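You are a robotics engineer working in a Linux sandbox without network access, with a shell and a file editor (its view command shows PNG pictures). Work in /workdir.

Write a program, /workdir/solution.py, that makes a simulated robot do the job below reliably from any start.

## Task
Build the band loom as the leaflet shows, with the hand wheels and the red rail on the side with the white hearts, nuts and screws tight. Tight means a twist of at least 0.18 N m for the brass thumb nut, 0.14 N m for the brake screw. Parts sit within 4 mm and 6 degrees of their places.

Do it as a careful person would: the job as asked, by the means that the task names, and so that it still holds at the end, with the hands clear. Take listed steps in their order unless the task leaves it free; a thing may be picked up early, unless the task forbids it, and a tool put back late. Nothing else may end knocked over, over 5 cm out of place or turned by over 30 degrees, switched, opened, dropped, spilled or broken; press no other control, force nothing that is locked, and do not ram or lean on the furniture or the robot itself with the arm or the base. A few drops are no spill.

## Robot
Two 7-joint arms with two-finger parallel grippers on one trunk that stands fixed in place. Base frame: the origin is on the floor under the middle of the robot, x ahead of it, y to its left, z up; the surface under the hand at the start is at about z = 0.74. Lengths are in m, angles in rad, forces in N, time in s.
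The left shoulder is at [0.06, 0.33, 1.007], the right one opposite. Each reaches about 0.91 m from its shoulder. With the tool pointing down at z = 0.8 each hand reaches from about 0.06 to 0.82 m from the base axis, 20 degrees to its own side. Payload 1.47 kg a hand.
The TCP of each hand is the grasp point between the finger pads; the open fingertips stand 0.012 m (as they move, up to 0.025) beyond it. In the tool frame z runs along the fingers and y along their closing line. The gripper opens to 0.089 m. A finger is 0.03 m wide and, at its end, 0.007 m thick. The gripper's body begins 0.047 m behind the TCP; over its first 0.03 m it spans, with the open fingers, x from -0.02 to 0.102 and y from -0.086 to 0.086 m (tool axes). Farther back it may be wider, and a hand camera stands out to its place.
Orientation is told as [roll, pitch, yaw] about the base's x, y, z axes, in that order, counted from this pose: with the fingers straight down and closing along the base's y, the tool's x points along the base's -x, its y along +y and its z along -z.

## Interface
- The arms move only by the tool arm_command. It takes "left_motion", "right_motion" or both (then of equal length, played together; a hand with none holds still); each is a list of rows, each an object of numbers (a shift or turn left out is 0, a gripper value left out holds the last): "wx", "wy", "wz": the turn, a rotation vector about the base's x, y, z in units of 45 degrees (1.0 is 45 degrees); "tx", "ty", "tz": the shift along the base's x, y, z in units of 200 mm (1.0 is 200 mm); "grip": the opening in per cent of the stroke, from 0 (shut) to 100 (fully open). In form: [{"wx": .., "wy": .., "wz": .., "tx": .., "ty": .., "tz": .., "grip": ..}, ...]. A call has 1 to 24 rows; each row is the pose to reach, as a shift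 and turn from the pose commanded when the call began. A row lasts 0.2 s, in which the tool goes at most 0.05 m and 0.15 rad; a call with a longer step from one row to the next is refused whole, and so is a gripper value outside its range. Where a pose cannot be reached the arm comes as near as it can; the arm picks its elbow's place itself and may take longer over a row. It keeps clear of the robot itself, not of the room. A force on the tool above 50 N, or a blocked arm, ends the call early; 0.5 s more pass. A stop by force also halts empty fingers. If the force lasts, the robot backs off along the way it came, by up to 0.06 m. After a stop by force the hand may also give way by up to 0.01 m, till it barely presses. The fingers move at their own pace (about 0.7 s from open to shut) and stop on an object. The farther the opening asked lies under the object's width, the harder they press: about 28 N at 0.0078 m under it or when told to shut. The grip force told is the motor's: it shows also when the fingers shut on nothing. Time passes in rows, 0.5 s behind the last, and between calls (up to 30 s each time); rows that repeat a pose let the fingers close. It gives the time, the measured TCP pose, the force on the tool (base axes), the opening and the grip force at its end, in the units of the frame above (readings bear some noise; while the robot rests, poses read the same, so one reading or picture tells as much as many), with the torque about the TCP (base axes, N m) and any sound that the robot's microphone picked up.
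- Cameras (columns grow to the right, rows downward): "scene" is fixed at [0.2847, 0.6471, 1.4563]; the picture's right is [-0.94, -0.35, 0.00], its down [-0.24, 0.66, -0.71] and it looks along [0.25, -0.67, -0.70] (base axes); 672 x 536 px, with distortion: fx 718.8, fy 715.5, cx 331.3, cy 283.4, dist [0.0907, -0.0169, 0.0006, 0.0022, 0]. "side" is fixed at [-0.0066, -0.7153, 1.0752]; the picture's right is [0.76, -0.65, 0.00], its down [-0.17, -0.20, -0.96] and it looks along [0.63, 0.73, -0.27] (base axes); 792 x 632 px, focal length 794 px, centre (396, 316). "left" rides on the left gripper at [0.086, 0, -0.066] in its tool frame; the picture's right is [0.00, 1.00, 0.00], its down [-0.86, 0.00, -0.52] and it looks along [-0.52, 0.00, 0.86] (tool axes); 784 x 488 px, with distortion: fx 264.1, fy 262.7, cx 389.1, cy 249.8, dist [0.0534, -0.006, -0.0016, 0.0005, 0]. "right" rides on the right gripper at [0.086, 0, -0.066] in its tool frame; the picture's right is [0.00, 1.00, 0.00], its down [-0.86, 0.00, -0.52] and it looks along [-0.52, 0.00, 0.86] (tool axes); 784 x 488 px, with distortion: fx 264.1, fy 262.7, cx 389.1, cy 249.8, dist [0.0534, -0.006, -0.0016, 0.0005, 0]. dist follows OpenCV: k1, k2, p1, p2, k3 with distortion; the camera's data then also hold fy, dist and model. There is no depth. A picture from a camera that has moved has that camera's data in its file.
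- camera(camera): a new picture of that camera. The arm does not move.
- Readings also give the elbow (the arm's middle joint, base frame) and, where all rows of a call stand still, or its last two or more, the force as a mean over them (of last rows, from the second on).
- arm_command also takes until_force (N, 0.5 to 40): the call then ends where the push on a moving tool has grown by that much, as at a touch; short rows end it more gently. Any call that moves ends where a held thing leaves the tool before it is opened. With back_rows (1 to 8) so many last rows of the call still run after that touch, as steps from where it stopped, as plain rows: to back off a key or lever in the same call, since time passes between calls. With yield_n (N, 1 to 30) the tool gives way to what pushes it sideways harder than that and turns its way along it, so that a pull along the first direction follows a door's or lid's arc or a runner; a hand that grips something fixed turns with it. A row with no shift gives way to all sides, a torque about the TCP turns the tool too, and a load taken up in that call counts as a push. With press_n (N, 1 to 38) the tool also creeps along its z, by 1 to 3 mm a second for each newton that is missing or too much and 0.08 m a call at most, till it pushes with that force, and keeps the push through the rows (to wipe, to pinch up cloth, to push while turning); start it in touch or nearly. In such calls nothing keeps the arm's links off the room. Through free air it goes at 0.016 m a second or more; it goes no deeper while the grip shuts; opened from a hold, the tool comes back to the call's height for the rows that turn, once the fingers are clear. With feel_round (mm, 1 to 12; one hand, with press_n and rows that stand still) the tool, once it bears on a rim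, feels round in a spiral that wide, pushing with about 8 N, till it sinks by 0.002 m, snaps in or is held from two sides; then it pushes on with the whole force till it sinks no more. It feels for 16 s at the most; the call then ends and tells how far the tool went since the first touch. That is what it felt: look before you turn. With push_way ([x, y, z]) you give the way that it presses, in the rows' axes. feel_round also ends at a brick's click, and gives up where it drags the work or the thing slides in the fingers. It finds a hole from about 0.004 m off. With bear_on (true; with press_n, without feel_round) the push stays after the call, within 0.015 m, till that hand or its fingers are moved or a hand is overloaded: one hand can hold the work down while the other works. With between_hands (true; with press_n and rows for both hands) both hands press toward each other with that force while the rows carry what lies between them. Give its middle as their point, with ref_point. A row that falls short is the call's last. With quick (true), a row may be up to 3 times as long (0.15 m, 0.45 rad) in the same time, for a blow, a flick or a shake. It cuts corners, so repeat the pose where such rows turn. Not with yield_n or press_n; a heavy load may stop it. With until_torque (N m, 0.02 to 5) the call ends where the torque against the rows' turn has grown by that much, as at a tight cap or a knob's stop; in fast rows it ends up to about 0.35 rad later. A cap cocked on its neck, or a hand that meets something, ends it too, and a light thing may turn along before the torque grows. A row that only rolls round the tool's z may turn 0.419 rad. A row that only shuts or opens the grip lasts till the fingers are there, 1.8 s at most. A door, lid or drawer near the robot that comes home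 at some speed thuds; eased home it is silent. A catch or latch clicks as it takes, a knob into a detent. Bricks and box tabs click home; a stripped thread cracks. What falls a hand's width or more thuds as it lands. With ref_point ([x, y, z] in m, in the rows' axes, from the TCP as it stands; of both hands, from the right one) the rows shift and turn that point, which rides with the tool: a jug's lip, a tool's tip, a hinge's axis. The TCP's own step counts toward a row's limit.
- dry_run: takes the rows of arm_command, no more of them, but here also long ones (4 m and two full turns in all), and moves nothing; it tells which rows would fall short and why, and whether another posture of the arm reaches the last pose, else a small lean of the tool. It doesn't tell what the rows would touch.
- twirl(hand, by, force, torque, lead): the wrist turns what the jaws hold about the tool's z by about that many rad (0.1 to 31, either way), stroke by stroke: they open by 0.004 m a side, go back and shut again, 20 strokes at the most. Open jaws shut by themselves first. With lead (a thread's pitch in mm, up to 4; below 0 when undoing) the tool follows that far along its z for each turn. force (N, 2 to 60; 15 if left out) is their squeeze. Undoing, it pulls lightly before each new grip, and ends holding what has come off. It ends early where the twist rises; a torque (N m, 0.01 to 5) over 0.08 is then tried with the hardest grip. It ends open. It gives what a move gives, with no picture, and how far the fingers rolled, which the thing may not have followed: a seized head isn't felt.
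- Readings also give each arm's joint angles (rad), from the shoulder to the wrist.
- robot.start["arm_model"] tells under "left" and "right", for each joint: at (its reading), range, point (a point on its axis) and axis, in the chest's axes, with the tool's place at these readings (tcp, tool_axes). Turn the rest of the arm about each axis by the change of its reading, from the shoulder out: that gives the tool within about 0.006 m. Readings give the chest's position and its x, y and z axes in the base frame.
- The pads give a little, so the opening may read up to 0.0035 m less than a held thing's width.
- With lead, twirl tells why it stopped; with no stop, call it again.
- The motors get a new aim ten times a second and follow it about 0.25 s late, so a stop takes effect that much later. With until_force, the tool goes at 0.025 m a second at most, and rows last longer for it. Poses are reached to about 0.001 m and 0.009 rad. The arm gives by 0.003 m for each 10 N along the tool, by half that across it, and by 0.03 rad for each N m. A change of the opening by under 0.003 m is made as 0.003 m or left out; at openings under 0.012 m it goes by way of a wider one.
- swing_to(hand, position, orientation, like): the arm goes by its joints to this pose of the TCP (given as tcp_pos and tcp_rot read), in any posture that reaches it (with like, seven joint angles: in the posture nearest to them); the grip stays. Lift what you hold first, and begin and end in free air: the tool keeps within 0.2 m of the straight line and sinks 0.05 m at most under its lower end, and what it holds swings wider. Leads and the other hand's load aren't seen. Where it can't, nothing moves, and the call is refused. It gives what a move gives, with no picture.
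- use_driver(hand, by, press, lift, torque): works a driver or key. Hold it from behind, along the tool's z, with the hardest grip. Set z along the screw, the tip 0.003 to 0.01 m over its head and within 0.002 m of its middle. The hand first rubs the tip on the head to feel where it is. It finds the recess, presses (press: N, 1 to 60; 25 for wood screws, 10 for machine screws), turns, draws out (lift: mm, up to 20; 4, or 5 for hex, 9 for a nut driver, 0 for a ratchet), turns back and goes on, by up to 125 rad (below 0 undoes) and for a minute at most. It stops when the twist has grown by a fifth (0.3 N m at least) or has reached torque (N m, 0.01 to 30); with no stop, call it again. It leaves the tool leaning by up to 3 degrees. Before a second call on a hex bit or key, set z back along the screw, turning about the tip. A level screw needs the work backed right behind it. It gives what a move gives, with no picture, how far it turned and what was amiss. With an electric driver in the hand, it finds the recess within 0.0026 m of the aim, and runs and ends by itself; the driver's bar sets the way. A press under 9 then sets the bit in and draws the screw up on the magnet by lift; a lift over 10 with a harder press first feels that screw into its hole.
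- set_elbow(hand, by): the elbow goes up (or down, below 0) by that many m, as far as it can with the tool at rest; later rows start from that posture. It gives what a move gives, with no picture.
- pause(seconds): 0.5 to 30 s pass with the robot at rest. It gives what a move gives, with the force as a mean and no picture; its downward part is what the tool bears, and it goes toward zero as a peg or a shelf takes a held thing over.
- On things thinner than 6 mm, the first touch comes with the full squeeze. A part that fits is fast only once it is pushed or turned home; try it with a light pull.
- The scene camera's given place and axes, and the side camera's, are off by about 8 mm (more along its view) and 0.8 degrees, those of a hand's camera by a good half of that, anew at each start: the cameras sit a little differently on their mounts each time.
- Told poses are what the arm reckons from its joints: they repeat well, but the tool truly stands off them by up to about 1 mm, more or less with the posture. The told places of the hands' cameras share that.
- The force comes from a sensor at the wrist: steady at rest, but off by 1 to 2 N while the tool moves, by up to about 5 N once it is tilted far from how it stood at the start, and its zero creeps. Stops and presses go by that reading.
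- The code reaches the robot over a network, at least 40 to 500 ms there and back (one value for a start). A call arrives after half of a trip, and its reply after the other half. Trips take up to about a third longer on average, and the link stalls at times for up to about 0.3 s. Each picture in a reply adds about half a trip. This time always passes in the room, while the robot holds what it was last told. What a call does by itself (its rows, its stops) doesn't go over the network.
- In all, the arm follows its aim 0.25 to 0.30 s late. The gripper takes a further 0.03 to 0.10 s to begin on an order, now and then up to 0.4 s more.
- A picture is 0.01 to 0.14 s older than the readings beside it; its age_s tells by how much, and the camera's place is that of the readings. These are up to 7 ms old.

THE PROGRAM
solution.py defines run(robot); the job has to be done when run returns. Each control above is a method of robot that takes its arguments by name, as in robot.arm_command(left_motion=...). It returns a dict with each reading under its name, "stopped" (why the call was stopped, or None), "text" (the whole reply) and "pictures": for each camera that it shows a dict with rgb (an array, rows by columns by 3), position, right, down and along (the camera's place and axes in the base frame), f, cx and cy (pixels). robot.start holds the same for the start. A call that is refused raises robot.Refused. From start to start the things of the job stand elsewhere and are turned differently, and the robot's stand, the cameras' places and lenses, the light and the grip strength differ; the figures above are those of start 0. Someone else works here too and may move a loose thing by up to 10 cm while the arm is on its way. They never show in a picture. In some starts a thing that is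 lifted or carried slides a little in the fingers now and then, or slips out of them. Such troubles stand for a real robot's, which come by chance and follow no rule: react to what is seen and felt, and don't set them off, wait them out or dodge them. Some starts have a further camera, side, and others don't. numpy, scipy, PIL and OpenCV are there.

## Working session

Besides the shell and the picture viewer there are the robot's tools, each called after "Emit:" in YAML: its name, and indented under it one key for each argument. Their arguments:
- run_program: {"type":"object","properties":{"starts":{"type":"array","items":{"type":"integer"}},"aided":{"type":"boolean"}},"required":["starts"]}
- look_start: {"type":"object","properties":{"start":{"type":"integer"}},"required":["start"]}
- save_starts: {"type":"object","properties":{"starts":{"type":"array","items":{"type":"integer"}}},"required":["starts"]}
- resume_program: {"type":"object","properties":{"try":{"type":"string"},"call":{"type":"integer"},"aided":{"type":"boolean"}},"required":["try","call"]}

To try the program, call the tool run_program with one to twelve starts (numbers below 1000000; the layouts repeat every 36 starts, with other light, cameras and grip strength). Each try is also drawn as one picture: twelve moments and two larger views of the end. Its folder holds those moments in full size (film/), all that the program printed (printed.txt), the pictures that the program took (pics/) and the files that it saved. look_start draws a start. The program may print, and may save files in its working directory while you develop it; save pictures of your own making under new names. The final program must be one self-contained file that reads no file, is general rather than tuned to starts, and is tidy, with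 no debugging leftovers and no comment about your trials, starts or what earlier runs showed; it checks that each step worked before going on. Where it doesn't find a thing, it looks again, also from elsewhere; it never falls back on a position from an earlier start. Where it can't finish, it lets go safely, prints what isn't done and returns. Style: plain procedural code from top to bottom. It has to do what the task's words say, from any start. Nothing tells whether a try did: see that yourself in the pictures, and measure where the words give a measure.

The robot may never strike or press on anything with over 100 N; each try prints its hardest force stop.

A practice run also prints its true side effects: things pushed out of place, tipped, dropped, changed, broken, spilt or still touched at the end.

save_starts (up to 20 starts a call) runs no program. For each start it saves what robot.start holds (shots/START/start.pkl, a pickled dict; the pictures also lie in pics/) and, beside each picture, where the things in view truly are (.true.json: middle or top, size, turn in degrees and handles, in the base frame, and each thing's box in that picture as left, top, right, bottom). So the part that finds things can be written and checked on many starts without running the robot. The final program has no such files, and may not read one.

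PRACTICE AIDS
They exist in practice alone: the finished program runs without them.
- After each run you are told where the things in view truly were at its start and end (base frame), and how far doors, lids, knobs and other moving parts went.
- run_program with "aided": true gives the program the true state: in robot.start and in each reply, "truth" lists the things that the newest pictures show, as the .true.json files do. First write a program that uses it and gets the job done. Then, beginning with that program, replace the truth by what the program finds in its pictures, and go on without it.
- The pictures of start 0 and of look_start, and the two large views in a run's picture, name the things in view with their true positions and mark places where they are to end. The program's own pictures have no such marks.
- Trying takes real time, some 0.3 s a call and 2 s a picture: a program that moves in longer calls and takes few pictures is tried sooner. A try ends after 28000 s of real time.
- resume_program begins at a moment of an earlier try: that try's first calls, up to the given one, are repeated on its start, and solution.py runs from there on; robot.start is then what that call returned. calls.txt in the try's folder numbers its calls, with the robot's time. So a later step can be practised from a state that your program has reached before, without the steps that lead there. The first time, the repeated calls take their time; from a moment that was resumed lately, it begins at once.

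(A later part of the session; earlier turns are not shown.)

```bash
cd /workdir && sed -n 1694p solution.py; sed -n 1,620p solution.py
```

```text
                end, hidden = make_spot(dict(pose=shifted(T, shift)), np.eye(4), 0.018), roofed(thing, shifted(T, shift))
"""Builds the band loom of the leaflet with two arms and their hand cameras.

Every thing is a small solid model.  The models are found in the pictures by their colours and edges,
and the same models serve to plan grips and paths that touch nothing.  Poses are 4 x 4 matrices.
"""
import itertools

import cv2
import numpy as np
from scipy.spatial.transform import Rotation

MM = 0.001
X, Y, Z = np.eye(3)
HANDS = ("left", "right")
TABLE_Z, MAT_Z, BASE_Z = 0.740, 0.748, 0.772
CRUISE_Z, SKIM_Z = 0.822, 0.780  # the levels that clear a loose post on end, and any other loose part
FULL_GAP = 0.089
PLAY = 0.014  # how much wider than a part the fingers open
APPROACH = 0.055  # the straight last stretch to a grip
HOVER = 0.012  # how far over its place a part is lined up
SLACK = 0.008  # a part that ends no more than this too high has entered its seat
PITCH, THREAD = 0.001, 0.006  # the threads' pitch and their length till tight
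SURE, LIKELY = 0.55, 0.42  # how well a model has to agree with the pictures
TOOL_AT_ZERO = np.diag([-1.0, 1.0, -1.0])
CAMERA_AT = np.array([0.0865, 0.0, -0.0657])
CAMERA_AXES = np.array([[0.0, -0.8559, -0.5171], [1.0, 0.0, 0.0], [0.0, -0.5171, 0.8559]])

# Solids in mm: boxes (x0, x1, y0, y1, z0, z1) and drums along z (radius, z0, z1, x, y).
# Marks on their faces: rings (radius, z, x, y) and pits (x0, x1, y0, y1, z).
# rests: the thing's own directions that may point up as it lies.  poises: more of them, in which it isn't steady.
# flip: a half turn about this axis doesn't show.  footed: it matters all the same, for it puts the thing on its head.
# twin: turned over about the x axis at this height, it differs in small details only.
RAIL_BAR = [(-128, 128, -9, 9, -3, 9)]
WHOLE_LUGS = [(x - 5.7, x + 5.7, -9, 9, -9, -3) for x in (-110, 110)]
SPLIT_LUGS = [(x - 5.7, x + 5.7, *ys, -9, -3) for x in (-110, 110) for ys in ((-9, -3.7), (3.7, 9))]
RAIL_RINGS = [(3.7, 9, 0, 0), (3.7, -3, 0, 0)]
BEAM_DRUMS = [(19.8, -90.5, -82, 0, 0), (6, -82, 79, 0, 0), (15, -56, 56, 0, 0)]
SHAPES = {
    "base": dict(
        colour="blue", rests=[Z], flip=Z, bevel=0.1, boxes=[(-90, 90, -150, 150, -24, 0)],
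        drums=[(3, 0, 90, -68, 0), (3, 0, 90, 68, 0)],
        pits=[(x - 9.4, x + 9.4, y - 16.4, y + 16.4, 0) for x in (-68, 68) for y in (-110, 110)]
        + [(x - 18.4, x + 18.4, -16.4, 16.4, 0) for x in (-59, 59)]),
    "mat": dict(colour="green", rests=[Z], flip=Z, boxes=[(-180, 180, -425, 425, -8, 0)]),
    "leaflet": dict(colour="white", rests=[0.866 * Z - 0.5 * X], boxes=[(-1, 1, -210.5, 210.5, -12, 290)]),
    "cradle": dict(colour="wood", rests=[Z], flip=Z, boxes=[(x - 9, x + 9, *rest) for x in (-68, 68) for rest in (
        (-16, 16, -18, -2), (-16, -6.3, -2, 17.7), (6.3, 16, -2, 17.7))]),
    "heddle stand": dict(colour="wood", rests=[Z], flip=Z, boxes=[(-14, 14, -58, 58, -9, 10)]),
    "screw block": dict(colour="wood", rests=[Z], flip=Z, boxes=[(-50, 50, -15, 15, -12, 12)],
                        rings=[(3.8, 12, -30, 0), (3.8, 12, 30, 0)]),
    "notched post": dict(colour="wood", rests=[Z, -Z, X, Y], flip=Z, boxes=[
        (-16, 16, -9, 9, -34, 14), (-16, -6.6, -9, 9, 14, 34), (6.6, 16, -9, 9, 14, 34)]),
    "grooved post": dict(
        colour="wood", rests=[Z, X, Y, -Y], flip=Y, footed=True, rings=[(4, -34, 0, 9), (4, 34, 0, 9)],
        boxes=[(-16, 16, -10, 18, -34, 34), (-16, -3.7, -18, -10, -34, 34), (3.7, 16, -18, -10, -34, 34)]),
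    "warp beam": dict(colour="striped", rests=[X], drums=BEAM_DRUMS + [(20, -44, 44, 0, 0)],
                      rings=[(20, z, 0, 0) for z in range(-28, 29, 8)]),
    "cloth beam": dict(colour="cream", rests=[X], drums=BEAM_DRUMS + [(15.4, -44, 44, 0, 0)]),
    "red rail": dict(colour="red", rests=[Z, -Z, Y], flip=Z, twin=3, boxes=RAIL_BAR + SPLIT_LUGS,
                     rings=RAIL_RINGS + [(2.9, z, x, 0) for x in (-110, 110) for z in (-3, 9)]),
    "blue rail": dict(colour="blue", rests=[Z, -Z, Y], flip=Z, twin=3, boxes=RAIL_BAR + WHOLE_LUGS, rings=RAIL_RINGS),
    "washer": dict(colour="brown", rests=[Z, X], flip=X, bevel=0.35, drums=[(12, -4, 4, 0, 0)],
                   rings=[(3.7, -4, 0, 0), (3.7, 4, 0, 0)]),
    "nut": dict(colour="brass", rests=[Z, -Z, X], twin=2, bevel=0.35, drums=[(13, -3, 7, 0, 0), (7, -7, -3, 0, 0)],
                rings=[(3.5, -7, 0, 0), (3.5, 7, 0, 0)]),
    "screw": dict(colour="grey", rests=[X, -Z], poises=[0.881 * X + 0.473 * Z], shank=range(-14, 3, 2),
                  bevel=0.5, drums=[(13, 6, 16, 0, 0), (3, -16, 6, 0, 0)]),
    "heddle": dict(colour="orange", rests=[0.9992 * X + 0.04 * Z], poises=[Z], flip=Z,
                   boxes=[(-2.8, 2.8, -48, 48, -45, 29), (-5.8, 5.8, -33.7, 33.7, 29, 44.5)]),
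}

# Grips in mm: the closing axis, the width there, the points to grip and how far the fingertips may reach past them.
POST_POINTS = [(0, 0, -21), (0, 0, 0), (0, 0, 21)]
POST_END_GRIP = (Z, 68, [(0, 0, 0)], (5, -3))
RAIL_POINTS = [(x, 0, 3) for x in (0, -45, 45, -70, 70, -115, 115)]
RAIL_GRIPS = [(Y, 18, RAIL_POINTS, (8, 3.5, 0)), (Z, 12, [(0, 0, 3)], (6, 0, -4))]
BEAM_POINTS = [(0, 0, -8), (0, 0, -36), (0, 0, 36)]
BEAM_END_GRIPS = [(Y, 12, [(0, 0, 74)], (6, 3)), (Z, 8.5, [(0, 0, -86.25)], (-9,))]
FRAME_POINTS = [(0, y, z) for y in (-41, 41) for z in (-37, -8, 21)] + [(0, 0, -38)]
GRIPS = {
    "notched post": [(Y, 18, POST_POINTS, (11, 3, -5)), (X, 32, POST_POINTS, (11, 3, -5)), POST_END_GRIP],
    "grooved post": [(X, 32, POST_POINTS, (11, 3)), (Y, 36, POST_POINTS, (11, 3)), POST_END_GRIP],
    "warp beam": [(Y, 40, BEAM_POINTS, (12, 7, 4))] + BEAM_END_GRIPS,
    "cloth beam": [(Y, 30.8, BEAM_POINTS, (12, 7, 4))] + BEAM_END_GRIPS,
    "red rail": RAIL_GRIPS,
    "blue rail": RAIL_GRIPS,
    "washer": [(Y, 24, [(0, 0, 0)], (8, 2, 0.5, -1.5, -3.5)), (Z, 8, [(0, 0, 0)], (6, 0))],
    "nut": [(Y, 26, [(0, 0, 2)], (6, 3.5, 1.5, -1, -3)), (Z, 14, [(0, 0, 0)], (7, 0))],
    "screw": [(Y, 26, [(0, 0, 11)], (8, 5, 3, 1.5, 0)), (Z, 11.8, [(0, 0, 11)], (6, 0, -5.5, -8)),
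              (Y, 6, [(0, 0, -2), (0, 0, -8), (0, 0, -13)], (5, 2))],
    "heddle": [(X, 12, [(0, 0, 37)], (6,)), (Y, 68, [(0, 0, z) for z in (34, 37, 42, 50)], (6, 2, -2, -4.5, -7)),
               (X, 5.4, FRAME_POINTS, (6,)), (Z, 74, [(0, -53, -8), (0, 53, -8)], (14, 6, 2, -2))],
}

# The openings for a push, and the side of the finger that pushes where they are open.
FINGERINGS = [(0, 0), (0.06, -1), (0.06, 1), (FULL_GAP, -1), (FULL_GAP, 1)]

HOLDERS = {"warp beam": "cradle", "cloth beam": "cradle", "heddle": "heddle stand"}

BASE_BLUE = np.array([0.77, 1, 1.27])  # red, green and blue of the base in a picture with no colour cast

# Ranges of hue in degrees, and of saturation and brightness as shares of the most.
COLOURS = {
    "blue": [(190, 245, 0.2, 1, 0.08, 1)],
    "green": [(95, 180, 0.12, 1, 0.08, 1)],
    "red": [(-25, 16, 0.3, 1, 0.12, 1)],
    "wood": [(18, 62, 0.15, 0.85, 0.15, 1)],
    "orange": [(14, 45, 0.35, 1, 0.12, 1)],
    "brown": [(0, 33, 0.15, 0.9, 0.12, 1)],
    "cream": [(15, 75, 0.03, 0.75, 0.2, 1), (0, 360, 0, 0.1, 0.6, 1)],
    "white": [(0, 360, 0, 0.3, 0.4, 1)],
    "striped": [(180, 430, 0, 1, 0.15, 1)],
    "brass": [(30, 85, 0.18, 1, 0.12, 1), (0, 360, 0, 0.25, 0.72, 1)],
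    "grey": [(0, 360, 0, 0.19, 0, 0.7), (180, 440, 0, 0.28, 0, 0.6), (0, 360, 0, 0.5, 0, 0.14)],
    "steel": [(0, 360, 0, 0.19, 0, 1), (180, 440, 0, 0.28, 0, 0.6), (0, 360, 0, 0.5, 0, 0.14)],
}

# The state of the work: the robot's last readings, its calibration, the things, the seats and what each hand holds.
S = {}


class Trouble(Exception):
    """A step did not go as planned."""


class Blocked(Trouble):
    """The hand can't get to a pose."""


# ---------------------------------------------------------------- poses

def turn(axis, degrees):
    """Rotation matrices about an axis, for one angle or many."""
    return Rotation.from_rotvec(np.multiply.outer(np.radians(degrees), axis)).as_matrix()


def rotvec(R):
    return Rotation.from_matrix(R).as_rotvec()


def pose(p=(0, 0, 0), R=np.eye(3)):
    p, R = np.asarray(p, float), np.asarray(R, float)
    T = np.zeros(np.broadcast_shapes(p.shape[:-1], R.shape[:-2]) + (4, 4))
    T[..., :3, :3], T[..., :3, 3], T[..., 3, 3] = R, p, 1
    return T


def inverse(T):
    R = np.swapaxes(T[..., :3, :3], -1, -2)
    return pose(-np.einsum("...ij,...j->...i", R, T[..., :3, 3]), R)


def shifted(T, shift):
    return pose(T[..., :3, 3] + shift, T[..., :3, :3])


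def nudged(T, step):
    """The pose shifted by step[:3] and turned about its own origin by step[3:], in base axes."""
    return pose(T[:3, 3] + step[:3], Rotation.from_rotvec(step[3:]).as_matrix() @ T[:3, :3])


def step_between(A, B):
    return np.r_[B[:3, 3] - A[:3, 3], rotvec(B[:3, :3] @ A[:3, :3].T)]


def apply(T, points):
    return np.asarray(points) @ T[:3, :3].T + T[:3, 3]


def length(v):
    return np.sqrt(np.einsum("...i,...i", v, v))


def unit(v):
    return v / np.maximum(length(v), 1e-9)[..., None]


def turn_onto(a, b):
    """The shortest turn that takes one direction to another."""
    axis = np.cross(a, b)
    if length(axis) < 1e-6:
        axis = np.cross(a, np.eye(3)[np.argmin(np.abs(a))])
    return turn(unit(axis), np.degrees(np.arccos(np.clip(unit(a) @ unit(b), -1, 1))))


# ---------------------------------------------------------------- solid models

def inside(model, points):
    """Which points lie in the model's solids."""
    p = points[:, None]
    hit = ((p > model["boxes"][:, 0]) & (p < model["boxes"][:, 1])).all(2).any(1)
    r, z0, z1, x, y = model["drums"].T
    return hit | ((np.hypot(p[..., 0] - x, p[..., 1] - y) < r) & (p[..., 2] > z0) & (p[..., 2] < z1)).any(1)


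def blocked(model, points, eye, margin):
    """Which sight lines from the points to the eye pass through the model, grown by the margin."""
    p, d = points[:, None], (eye - points)[:, None] + 1e-9
    a, b = (model["boxes"][:, 0] - margin - p) / d, (model["boxes"][:, 1] + margin - p) / d
    hit = (np.maximum(np.minimum(a, b).max(2), 0) < np.minimum(np.maximum(a, b).min(2), 1)).any(1)
    if len(model["drums"]):
        r, z0, z1, x, y = model["drums"].T
        px, py, flat = p[..., 0] - x, p[..., 1] - y, d[..., 0] ** 2 + d[..., 1] ** 2
        middle = -(px * d[..., 0] + py * d[..., 1]) / flat
        half = np.sqrt(np.maximum(middle ** 2 - (px * px + py * py - (r + margin) ** 2) / flat, 0))
        a, b = (z0 - margin - p[..., 2]) / d[..., 2], (z1 + margin - p[..., 2]) / d[..., 2]
        enter = np.maximum(np.maximum(np.minimum(a, b), middle - half), 0)
        hit |= (enter < np.minimum(np.minimum(np.maximum(a, b), middle + half), 1)).any(1)
    return hit


def line_samples(a, b, spacing):
    """Rows of point, tangent and shift by the bevel along a line."""
    n = max(int(round(length(b - a) / spacing)), 1)
    return np.c_[a + (b - a) * (np.arange(n)[:, None] + 0.5) / n, np.tile(unit(b - a), (n, 1)), np.zeros((n, 3))]


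def ring_samples(r, z, x, y, spacing):
    n = max(int(2 * np.pi * r / spacing), 10)
    a = np.arange(n) * 2 * np.pi / n
    return np.c_[x + r * np.cos(a), y + r * np.sin(a), np.full(n, z), -np.sin(a), np.cos(a), np.zeros((n, 4))]


def solid(boxes=(), drums=()):
    """Boxes and drums in mm as a model, with a box round each drum for the clearance tests."""
    boxes = np.array(boxes, float).reshape(-1, 3, 2).transpose(0, 2, 1) * MM
    drums = np.array(drums, float).reshape(-1, 5) * MM
    hulls = np.array(list(boxes) + [[[x - r, y - r, z0], [x + r, y + r, z1]] for r, z0, z1, x, y in drums])
    return dict(boxes=boxes, drums=drums, hulls=hulls)


def make_model(shape):
    """The solids of a shape, points on its edges and points in its body."""
    model = solid(shape.get("boxes", ()), shape.get("drums", ()))
    low, high = model["hulls"][:, 0].min(0), model["hulls"][:, 1].max(0)
    size = length(high - low)
    spacing = np.clip(size / 22, 2.5 * MM, 7 * MM)
    edges = [ring_samples(r, z, x, y, spacing) for r, z0, z1, x, y in model["drums"] for z in (z0, z1)]
    for box in model["boxes"]:
        for axis, i, j in itertools.product(range(3), (0, 1), (0, 1)):
            ends = np.tile(box[np.roll([0, i, j], axis), range(3)], (2, 1))
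            ends[:, axis] = box[:, axis]
            edges.append(line_samples(*ends, spacing))
    edges = np.vstack(edges)
    level = np.abs(edges[:, 5:6]) < 0.5
    u = np.where(level, Z, X)
    v = np.cross(edges[:, 3:6], u)
    corners = np.array([a * u + b * v for a in (-1, 1) for b in (-1, 1)])
    filled = np.array([inside(model, edges[:, :3] + 0.2 * MM * corner) for corner in corners])
    edges[:, 6:] = shape.get("bevel", 0.12) * MM * (corners * filled[..., None]).sum(0) * (2 - filled.sum(0))[:, None]
    edges = [edges[filled.sum(0) % 2 == 1]]
    edges += [ring_samples(*np.array(ring) * MM, spacing) for ring in shape.get("rings", ())]
    for x0, x1, y0, y1, z in shape.get("pits", ()):
        corners = np.array([(x0, y0, z), (x1, y0, z), (x1, y1, z), (x0, y1, z)]) * MM
        edges += [line_samples(corners[k - 1], corners[k], 4 * MM) for k in range(4)]
    body = low + (high - low) * np.random.default_rng(0).uniform(0.06, 0.94, (600, 3))
    flips = np.array([np.eye(3)] + ([turn(shape["flip"], 180)] if "flip" in shape else []))
    body = body[inside(model, body)][:60]
    patches = [(body, shape["colour"])] + ([(np.outer(shape["shank"], Z * MM), "steel")] if "shank" in shape else [])
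    return dict(model, edges=np.vstack(edges), body=body, patches=patches, size=size, spacing=spacing,
                low=low, high=high, radius=length(np.maximum(-low, high)), round=not len(model["boxes"]), flips=flips,
                colour=shape["colour"], rests=np.array(shape["rests"] + shape.get("poises", [])), steady=shape["rests"],
                twin=pose(2 * shape["twin"] * MM * Z, turn(X, 180)) if "twin" in shape else np.eye(4),
                footed="footed" in shape, swaps=flips[:1] if "footed" in shape else flips)


def angles_to(model, R, others):
    """The angles in degrees from an orientation to others, not counting turns that change nothing."""
    between = np.swapaxes(others @ model["flips"][:, None], -1, -2) @ R
    cosine = between[..., 2, 2] if model["round"] else (np.trace(between, axis1=-2, axis2=-1) - 1) / 2
    return np.degrees(np.arccos(np.clip(cosine.max(0), -1, 1)))


def distinct(model, R, degrees):
    """The numbers of the orientations that differ from all earlier ones."""
    left, kept = np.arange(len(R)), []
    while len(left):
        kept.append(left[0])
        left = left[angles_to(model, R[left[0]], R[left]) > degrees]
    return kept


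def visible_edges(model, eye):
    """The edge and outline points that show from an eye given in the model's frame."""
    edges = [model["edges"]]
    for r, z0, z1, x, y in model["drums"]:
        away = np.hypot(eye[0] - x, eye[1] - y)
        if away > 1.5 * r:
            for a in np.arctan2(eye[1] - y, eye[0] - x) + np.array([-1, 1]) * np.arccos(r / away):
< truncated lines 291-312 >
... = (np.abs(up) * half - up * middle).sum(-1)
    drums = (r * np.hypot(up[..., 0], up[..., 1]) - np.minimum(up[..., 2] * z0, up[..., 2] * z1)
             - up[..., 0] * x - up[..., 1] * y)
    return np.concatenate([boxes, drums], -1).max(-1)


def tip_reach(gap):
    """How far the fingertips stand beyond the TCP at an opening."""
    return np.sqrt(0.055 ** 2 - (0.0355 - (FULL_GAP - gap) / 2) ** 2) - 0.030


def finger_boxes(gap):
    """The fingers (four boxes) and their links in the tool frame, in mm."""
    g, e = gap / 2 / MM, tip_reach(gap) / MM
    side = [(15, g, g + 7, e - 12, e), (16, g, g + 16, e - 42, e - 9), (15, g, g + 28, e - 60, e - 40),
            (13, 20, g + 52, -90, e - 56)]
    return [(-x, x, *sorted((s * y0, s * y1)), z0, z1) for x, y0, y1, z0, z1 in side for s in (-1, 1)]


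def finger_model(gap):
    return solid(finger_boxes(gap))


def hand_model(gap):
    """Fingers, body, camera and wrist in the tool frame."""
    return solid(finger_boxes(gap) + [(-31, 31, -55, 55, -160, -47), (68, 112, -16, 16, -100, -52),
                                      (30, 80, -8, 8, -130, -80), (-58, -30, -17, 17, -123, -77),
                                      (-45, 45, -50, 50, -300, -150)])


def placed_boxes(model, T):
    """Frames and half sizes of a model's boxes at one pose or many."""
    frames = T[..., None, :, :] @ pose(model["hulls"].mean(1))
    return frames, np.broadcast_to(np.diff(model["hulls"], axis=1)[:, 0] / 2, frames.shape[:-2] + (3,))


def gaps(boxes, others, far=0.03):
    """The free distance from each of the boxes to the nearest of the others, up to far."""
    frames, halves = boxes[0].reshape(-1, 4, 4), boxes[1].reshape(-1, 3)
    result, middles, radii = np.full(len(frames), far), frames[:, :3, 3].copy(), length(halves)
    for frame, half in zip(*others):
        t = (middles - frame[:3, 3]) @ frame[:3, :3]
        near = np.flatnonzero(length(np.maximum(np.abs(t) - half, 0)) - radii < result)
        if not len(near):
            continue
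        axes = np.swapaxes(frames[near, :3, :3], 1, 2) @ frame[:3, :3]
        crossed = np.cross(axes[:, :, None], np.eye(3)).reshape(-1, 9, 3)
        ways = np.concatenate([axes, np.broadcast_to(np.eye(3), axes.shape), crossed], 1)
        apart = (np.abs(ways @ t[near, :, None]) - np.abs(ways @ np.swapaxes(axes, 1, 2)) @ halves[near, :, None]
                 )[..., 0] - np.abs(ways) @ half
        apart = np.where(length(ways) > 0.05, apart / np.maximum(length(ways), 0.05), -1)
        result[near] = np.minimum(result[near], apart.max(1))
    return result.reshape(boxes[0].shape[:-2])


# ---------------------------------------------------------------- the arms

def arm_poses(hand, joints):
    """Tool poses, joint places and joint axes for rows of joint angles."""
    arm = S["arms"][hand]
    R, t = np.tile(np.eye(3), (len(joints), 1, 1)), np.tile(S["chest"], (len(joints), 1))
    places, axes = [], []
    for axis, point, angle in zip(unit(np.array(arm["axis"])), np.array(arm["point"]), (joints - arm["at"]).T):
        places.append(R @ point + t)
        axes.append(R @ axis)
        K = np.cross(np.eye(3), axis)
        R = R @ (np.eye(3) + np.sin(angle)[:, None, None] * K + (1 - np.cos(angle))[:, None, None] * K @ K)
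        t = places[-1] - R @ point
    return pose(R @ arm["tcp"] + t, R @ np.array(arm["tool_axes"]).T), np.stack(places, 1), np.stack(axes, 1)


def shoulder(hand):
    return S["chest"] + S["arms"][hand]["point"][0]


def solve_arm(hand, T):
    """Elbow-up joint angles that come nearest to each tool pose, and by how much they miss it."""
    sense = np.sign(S["arms"][hand]["axis"][0][2])
    wrist = T[:, :3, 3] - 0.15 * T[:, :3, 2] - shoulder(hand)
    bearing = np.arctan2(wrist[:, 1], wrist[:, 0])
    joints = np.tile([0, 0.2, 0, 1.8, 0, 1.2, 0], (len(T), 1))
    joints[:, 0] = sense * bearing
    joints[:, 6] = sense * (bearing - np.arctan2(-T[:, 0, 1], T[:, 1, 1]) + np.pi)
    low, high = np.array([[-2.8, -1.2, 0, 0.64, -1.9, 0.25, -9], [2.8, 1.6, 0, 3.0, 1.9, 2.8, 9]])
    for _ in range(14):
        now, places, axes = arm_poses(hand, joints)
        error = np.c_[T[:, :3, 3] - now[:, :3, 3], 0.15 * np.cross(now[:, :3, :3], T[:, :3, :3], axis=1).sum(2)]
        J = np.concatenate([np.cross(axes, now[:, None, :3, 3] - places), 0.3 * axes], 2)
        pull = (J @ error[..., None])[..., 0]
        J[((joints <= low) & (pull <= 0)) | ((joints >= high) & (pull >= 0))] = 0
        step = (J @ np.linalg.solve(np.swapaxes(J, 1, 2) @ J + 2e-4 * np.eye(6), error[..., None]))[..., 0]
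        joints = np.clip(joints + step / np.maximum(np.abs(step).max(1, keepdims=True) / 0.5, 1), low, high)
    joints[:, 6] = (joints[:, 6] + np.pi) % (2 * np.pi) - np.pi
    return joints, length(error) + (np.einsum("nij,nij->n", now[:, :3, :3], T[:, :3, :3]) < 2)


def in_reach(hand, T):
    """Joint angles for tool poses, and which of them are reached with room to spare at the wrist."""
    joints, miss = solve_arm(hand, T)
    return joints, (miss < 1 * MM) & (np.abs(joints[:, 6]) < 2.75)


def other_hand(hand):
    return HANDS[1 - HANDS.index(hand)]


def arm_room(hand, joints, around):
    """The free room of the forearm among things, and of the wrist in front of the other arm."""
    places = arm_poses(hand, joints)[1]
    along = places[:, 4] - places[:, 3]
    side = unit(np.cross(Z, along) + 1e-6)
    frames = pose(places[:, 3] + along / 2, np.stack([unit(along), side, np.cross(unit(along), side)], 2))
    halves = np.c_[length(along) / 2 + 0.06, np.tile([0.085, 0.065], (len(joints), 1))]
    apart = length(places[:, 4:, :2] - shoulder(other_hand(hand))[:2]).min(1)
    return np.minimum(gaps((frames, halves), around), apart - 0.235)


def obstacles(without=(), slim=0):
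    """The boxes of the robot's columns and of all things, the lost ones where they were last.

    The parts in their seats may be taken to be slimmer, for moves that end at a light touch.
    """
    skipped, parts = list(without) + list(S["held"].values()), []
    for thing in S["things"]:
        T = thing.get("last") if thing["pose"] is None else thing["pose"]
        if T is not None and thing["kind"] != "mat" and not any(thing is other for other in skipped):
            frames, halves = placed_boxes(S["models"][thing["kind"]], T)
            parts.append((frames, np.maximum(halves - slim * (not loose([thing])), 1 * MM)))
    parts += [placed_boxes(solid([(-75, 75, -75, 75, -270, 70)]), pose(shoulder(hand))) for hand in HANDS]
    return np.concatenate([p[0] for p in parts]), np.concatenate([p[1] for p in parts])


def floors():
    parts = [placed_boxes(solid([(-2000, 2000, -2000, 2000, -200, 0)]), pose(TABLE_Z * Z))]
    parts += [placed_boxes(S["models"]["mat"], t["pose"]) for t in every("mat")]
    return np.concatenate([p[0] for p in parts]), np.concatenate([p[1] for p in parts])


def hand_room(T, gap, around, far=0.03):
    """The least free room of the hand at tool poses; the fingers may come closer to things than its body."""
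    boxes = placed_boxes(hand_model(gap), T)
    spare = np.where(np.arange(boxes[0].shape[-3]) < 4, 0, 3 * MM)
    to_floor = gaps(boxes, floors(), 0.008) - 2 * spare
    return np.minimum(gaps(boxes, around, far) - spare, np.where(to_floor > 1 * MM, 1, to_floor - 1 * MM)).min(-1)


def every(kind):
    return [t for t in S["things"] if t["kind"] == kind and t["pose"] is not None]


def joint_state(hand):
    """The told tool pose, and how it shifts and turns with each joint."""
    reading = S["reading"]
    R = Rotation.from_euler("xyz", reading[hand + "_tcp_rot"]).as_matrix()
    T = pose(reading[hand + "_tcp_pos"], R @ TOOL_AT_ZERO)
    _, places, axes = arm_poses(hand, np.array([reading[hand + "_joint angles"]]))
    return T, np.c_[np.cross(axes[0], T[:3, 3] - places[0]), axes[0]].T


def tool_pose(hand):
    told, levers = joint_state(hand)
    return nudged(told, levers @ S["zero"][hand])


def finger_gap(hand):
    return S["reading"][hand + "_finger_gap"]


def contact_force(hand):
    return np.array(S["reading"][hand + "_contact_force"])


def command(control, **arguments):
    """Calls one of the robot's controls and keeps its readings."""
    reply = getattr(S["robot"], control)(**arguments)
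    if "left_tcp_pos" in reply:
        S["reading"] = reply
    return reply


def rows_from(start, poses):
    steps = [step_between(start, T) / np.repeat([0.2, np.pi / 4], 3) for T in poses]
    return [dict(zip(("tx", "ty", "tz", "wx", "wy", "wz"), map(float, step))) for step in steps]


def move(hand, goals, gap=None, pace=1.0, rest=0, **options):
    """Moves in straight lines through the goals; tells why the move was stopped, if it was."""
    path, last = [], tool_pose(hand)
    for goal in np.reshape(goals, (-1, 4, 4)):
        step = step_between(last, goal)
        n = int(max(length(step[:3]) / 0.046, length(step[3:]) / 0.14) / pace) + 1
        path += [nudged(last, step * (k + 1) / n) for k in range(n)]
        last = goal
    path += [last] * rest
    for first in range(0, len(path), 20):
        start, some = tool_pose(hand), path[first:first + 20]
        if first:
            some.insert(0, path[first - 1])
        rows = rows_from(start, some)
        if gap is not None:
            rows = [dict(row, grip=float(np.clip(100 * gap / FULL_GAP, 0, 100))) for row in rows]
        stopped = command("arm_command", **{hand + "_motion": rows}, **options)["stopped"]
        held, miss = S["held"][hand], step_between(some[-1], tool_pose(hand))
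        if held and finger_gap(hand) < max(held["width"] - 5 * MM, held["width"] / 2):
            T = tool_pose(hand) @ held["in_hand"]
            T[2, 3] = ground_under(T[:3, 3]) + lowest(S["models"][held["kind"]], T[:3, :3])
            S["held"][hand], held["last"] = None, T
            raise Trouble(f"the {held['kind']} slipped out of the fingers")
        if stopped or length(miss[:3]) > 6 * MM or length(miss[3:]) > 0.04:
            return stopped or "fell short"
    return None


def grip(hand, gap):
    move(hand, tool_pose(hand), gap=gap)


def natural_joints(hand):
    """The arm's joint angles with the elbow up, at the pose it has."""
    joints = solve_arm(hand, tool_pose(hand)[None])[0][0]
    joints[6] += 2 * np.pi * np.round((S["reading"][hand + "_joint angles"][6] - joints[6]) / (2 * np.pi))
    return joints


def swing(hand, T):
    """Goes to a pose in free air and takes up the elbow-up posture there."""
    command("swing_to", hand=hand, position=T[:3, 3].tolist(), like=solve_arm(hand, T[None])[0][0].tolist(),
            orientation=Rotation.from_matrix(T[:3, :3] @ TOOL_AT_ZERO).as_euler("xyz").tolist())


def path_room(hand, path, gap, around):
    """The free room of a hand, and of what it holds, at each tool pose."""
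    held = S["held"][hand]
    room = np.minimum(hand_room(path, gap, around), gaps(placed_boxes(hand_model(gap), path), floors()).min(1))
    if held:
        boxes = placed_boxes(S["models"][held["kind"]], path @ held["in_hand"])
        room = np.minimum(room, np.minimum(gaps(boxes, around), gaps(boxes, floors())).min(1))
    return room


def sagged(hand, path, gap, around):
    """A path lowered as far as it stays free, so that a part that slips has not far to fall."""
    held, drops = S["held"][hand], np.arange(0, 0.2, 0.01)
    tools = shifted(path, -np.outer(drops[1:], Z)[:, None]).reshape(-1, 4, 4)
    bottoms = [T[:, 2, 3] - lowest(model, T[:, :3, :3])
               for model, T in ((hand_model(gap), tools), (S["models"][held["kind"]], tools @ held["in_hand"]))]
    free = np.min(bottoms, 0) > (CRUISE_Z if loose(every("notched post") + every("grooved post")) else SKIM_Z)
    if not free.any():
        return path
    joints, reached = in_reach(hand, tools[free])
    room = np.minimum(path_room(hand, tools[free], gap, around), arm_room(hand, joints, around))
    free[free] = reached & (room > 0.025)
    least = path[:, 2, 3] - drops[free.reshape(-1, len(path)).cumprod(0).sum(0)]
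    least[[0, -1]] = path[[0, -1], 2, 3]
    ramps = (least - length(path[:, None, :2, 3] - path[:, :2, 3])).max(1)
    return shifted(path, np.outer(np.minimum(ramps - path[:, 2, 3], 0), Z))


def free_path(hand, goal, gap):
    """The lowest free path to the goal: up, across by the joints, and down; and whether it may yet graze something."""
    start, held = tool_pose(hand), S["held"][hand]
    around = obstacles()
    first, last = natural_joints(hand), solve_arm(hand, goal[None])[0][0]
    best, under = (-1, None, None), 0.03
    if held:
        ends = np.array([start, goal]) @ held["in_hand"]
        bottoms = ends[:, 2, 3] - lowest(S["models"][held["kind"]], ends[:, :3, :3])
        under = max(under, start[2, 3] - bottoms[0], goal[2, 3] - bottoms[1])
    heights = CRUISE_Z + under + np.array([0, 0.03, 0.06, 0.09, 0.12, 0.16, 0.2, 0.26])
    for height in [0] * int(length(goal[:2, 3] - start[:2, 3]) < 0.04) + list(heights):
        raised = np.array([shifted(T, Z * max(height - T[2, 3], 0)) for T in (start, goal)])
        knots = [first, *solve_arm(hand, raised)[0], last]
        knots[1][6] += 2 * np.pi * np.round((first[6] - knots[1][6]) / (2 * np.pi))
        knots[2][6] += 2 * np.pi * np.round((last[6] - knots[2][6]) / (2 * np.pi))
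        legs = [a + (b - a) * np.linspace(0, 1, int(np.abs(b - a).max() / 0.025) + 2)[1:, None]
                for a, b in zip(knots, knots[1:])]
        joints = np.vstack(legs)
        path = arm_poses(hand, joints)[0]
        room = np.minimum(path_room(hand, path, gap, around), arm_room(hand, joints, around))
        from_ends = np.minimum(length(path[:, :2, 3] - start[:2, 3]), length(path[:, :2, 3] - goal[:2, 3]))
        need = np.clip(min(room[0], room[-1]) - 2 * MM + from_ends / 3, -1, 0.018)
        if (room - need).min() > best[0]:
            best = ((room - need).min(), path, room.min() < min(room[0], room[-1], 0) - 2 * MM)
        if best[0] >= 0:
            break
    if best[0] < -8 * MM:
        raise Blocked("no free path")
    kept, path = [start], sagged(hand, best[1], gap, around) if held else best[1]
    for T, following in zip(path, path[1:]):
        step = step_between(kept[-1], following)
        bend = unit(T[:3, 3] - kept[-1][:3, 3]) @ unit(following[:3, 3] - T[:3, 3])
        if length(step[:3]) > 0.045 or length(step[3:]) > 0.135 or (bend < 0.8 and length(step[:3]) > 0.015):
            kept.append(T)
    return np.array(kept[1:] + [goal]), best[2]


def park_pose(hand):
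    side = np.sign(shoulder(hand)[1])
    return pose((0.33, side * 0.52, 1.06), turn(Z, 180 + side * 35) @ TOOL_AT_ZERO)


def park(hand):
    if length(tool_pose(hand)[:3, 3] - park_pose(hand)[:3, 3]) > 0.02:
        cross(hand, park_pose(hand), None, 0)


def travel(hand, goal, gap=None, rest=1):
    """Takes the hand to a pose through free air, with the other hand out of the way."""
    park(other_hand(hand))
    cross(hand, goal, gap, rest)
```

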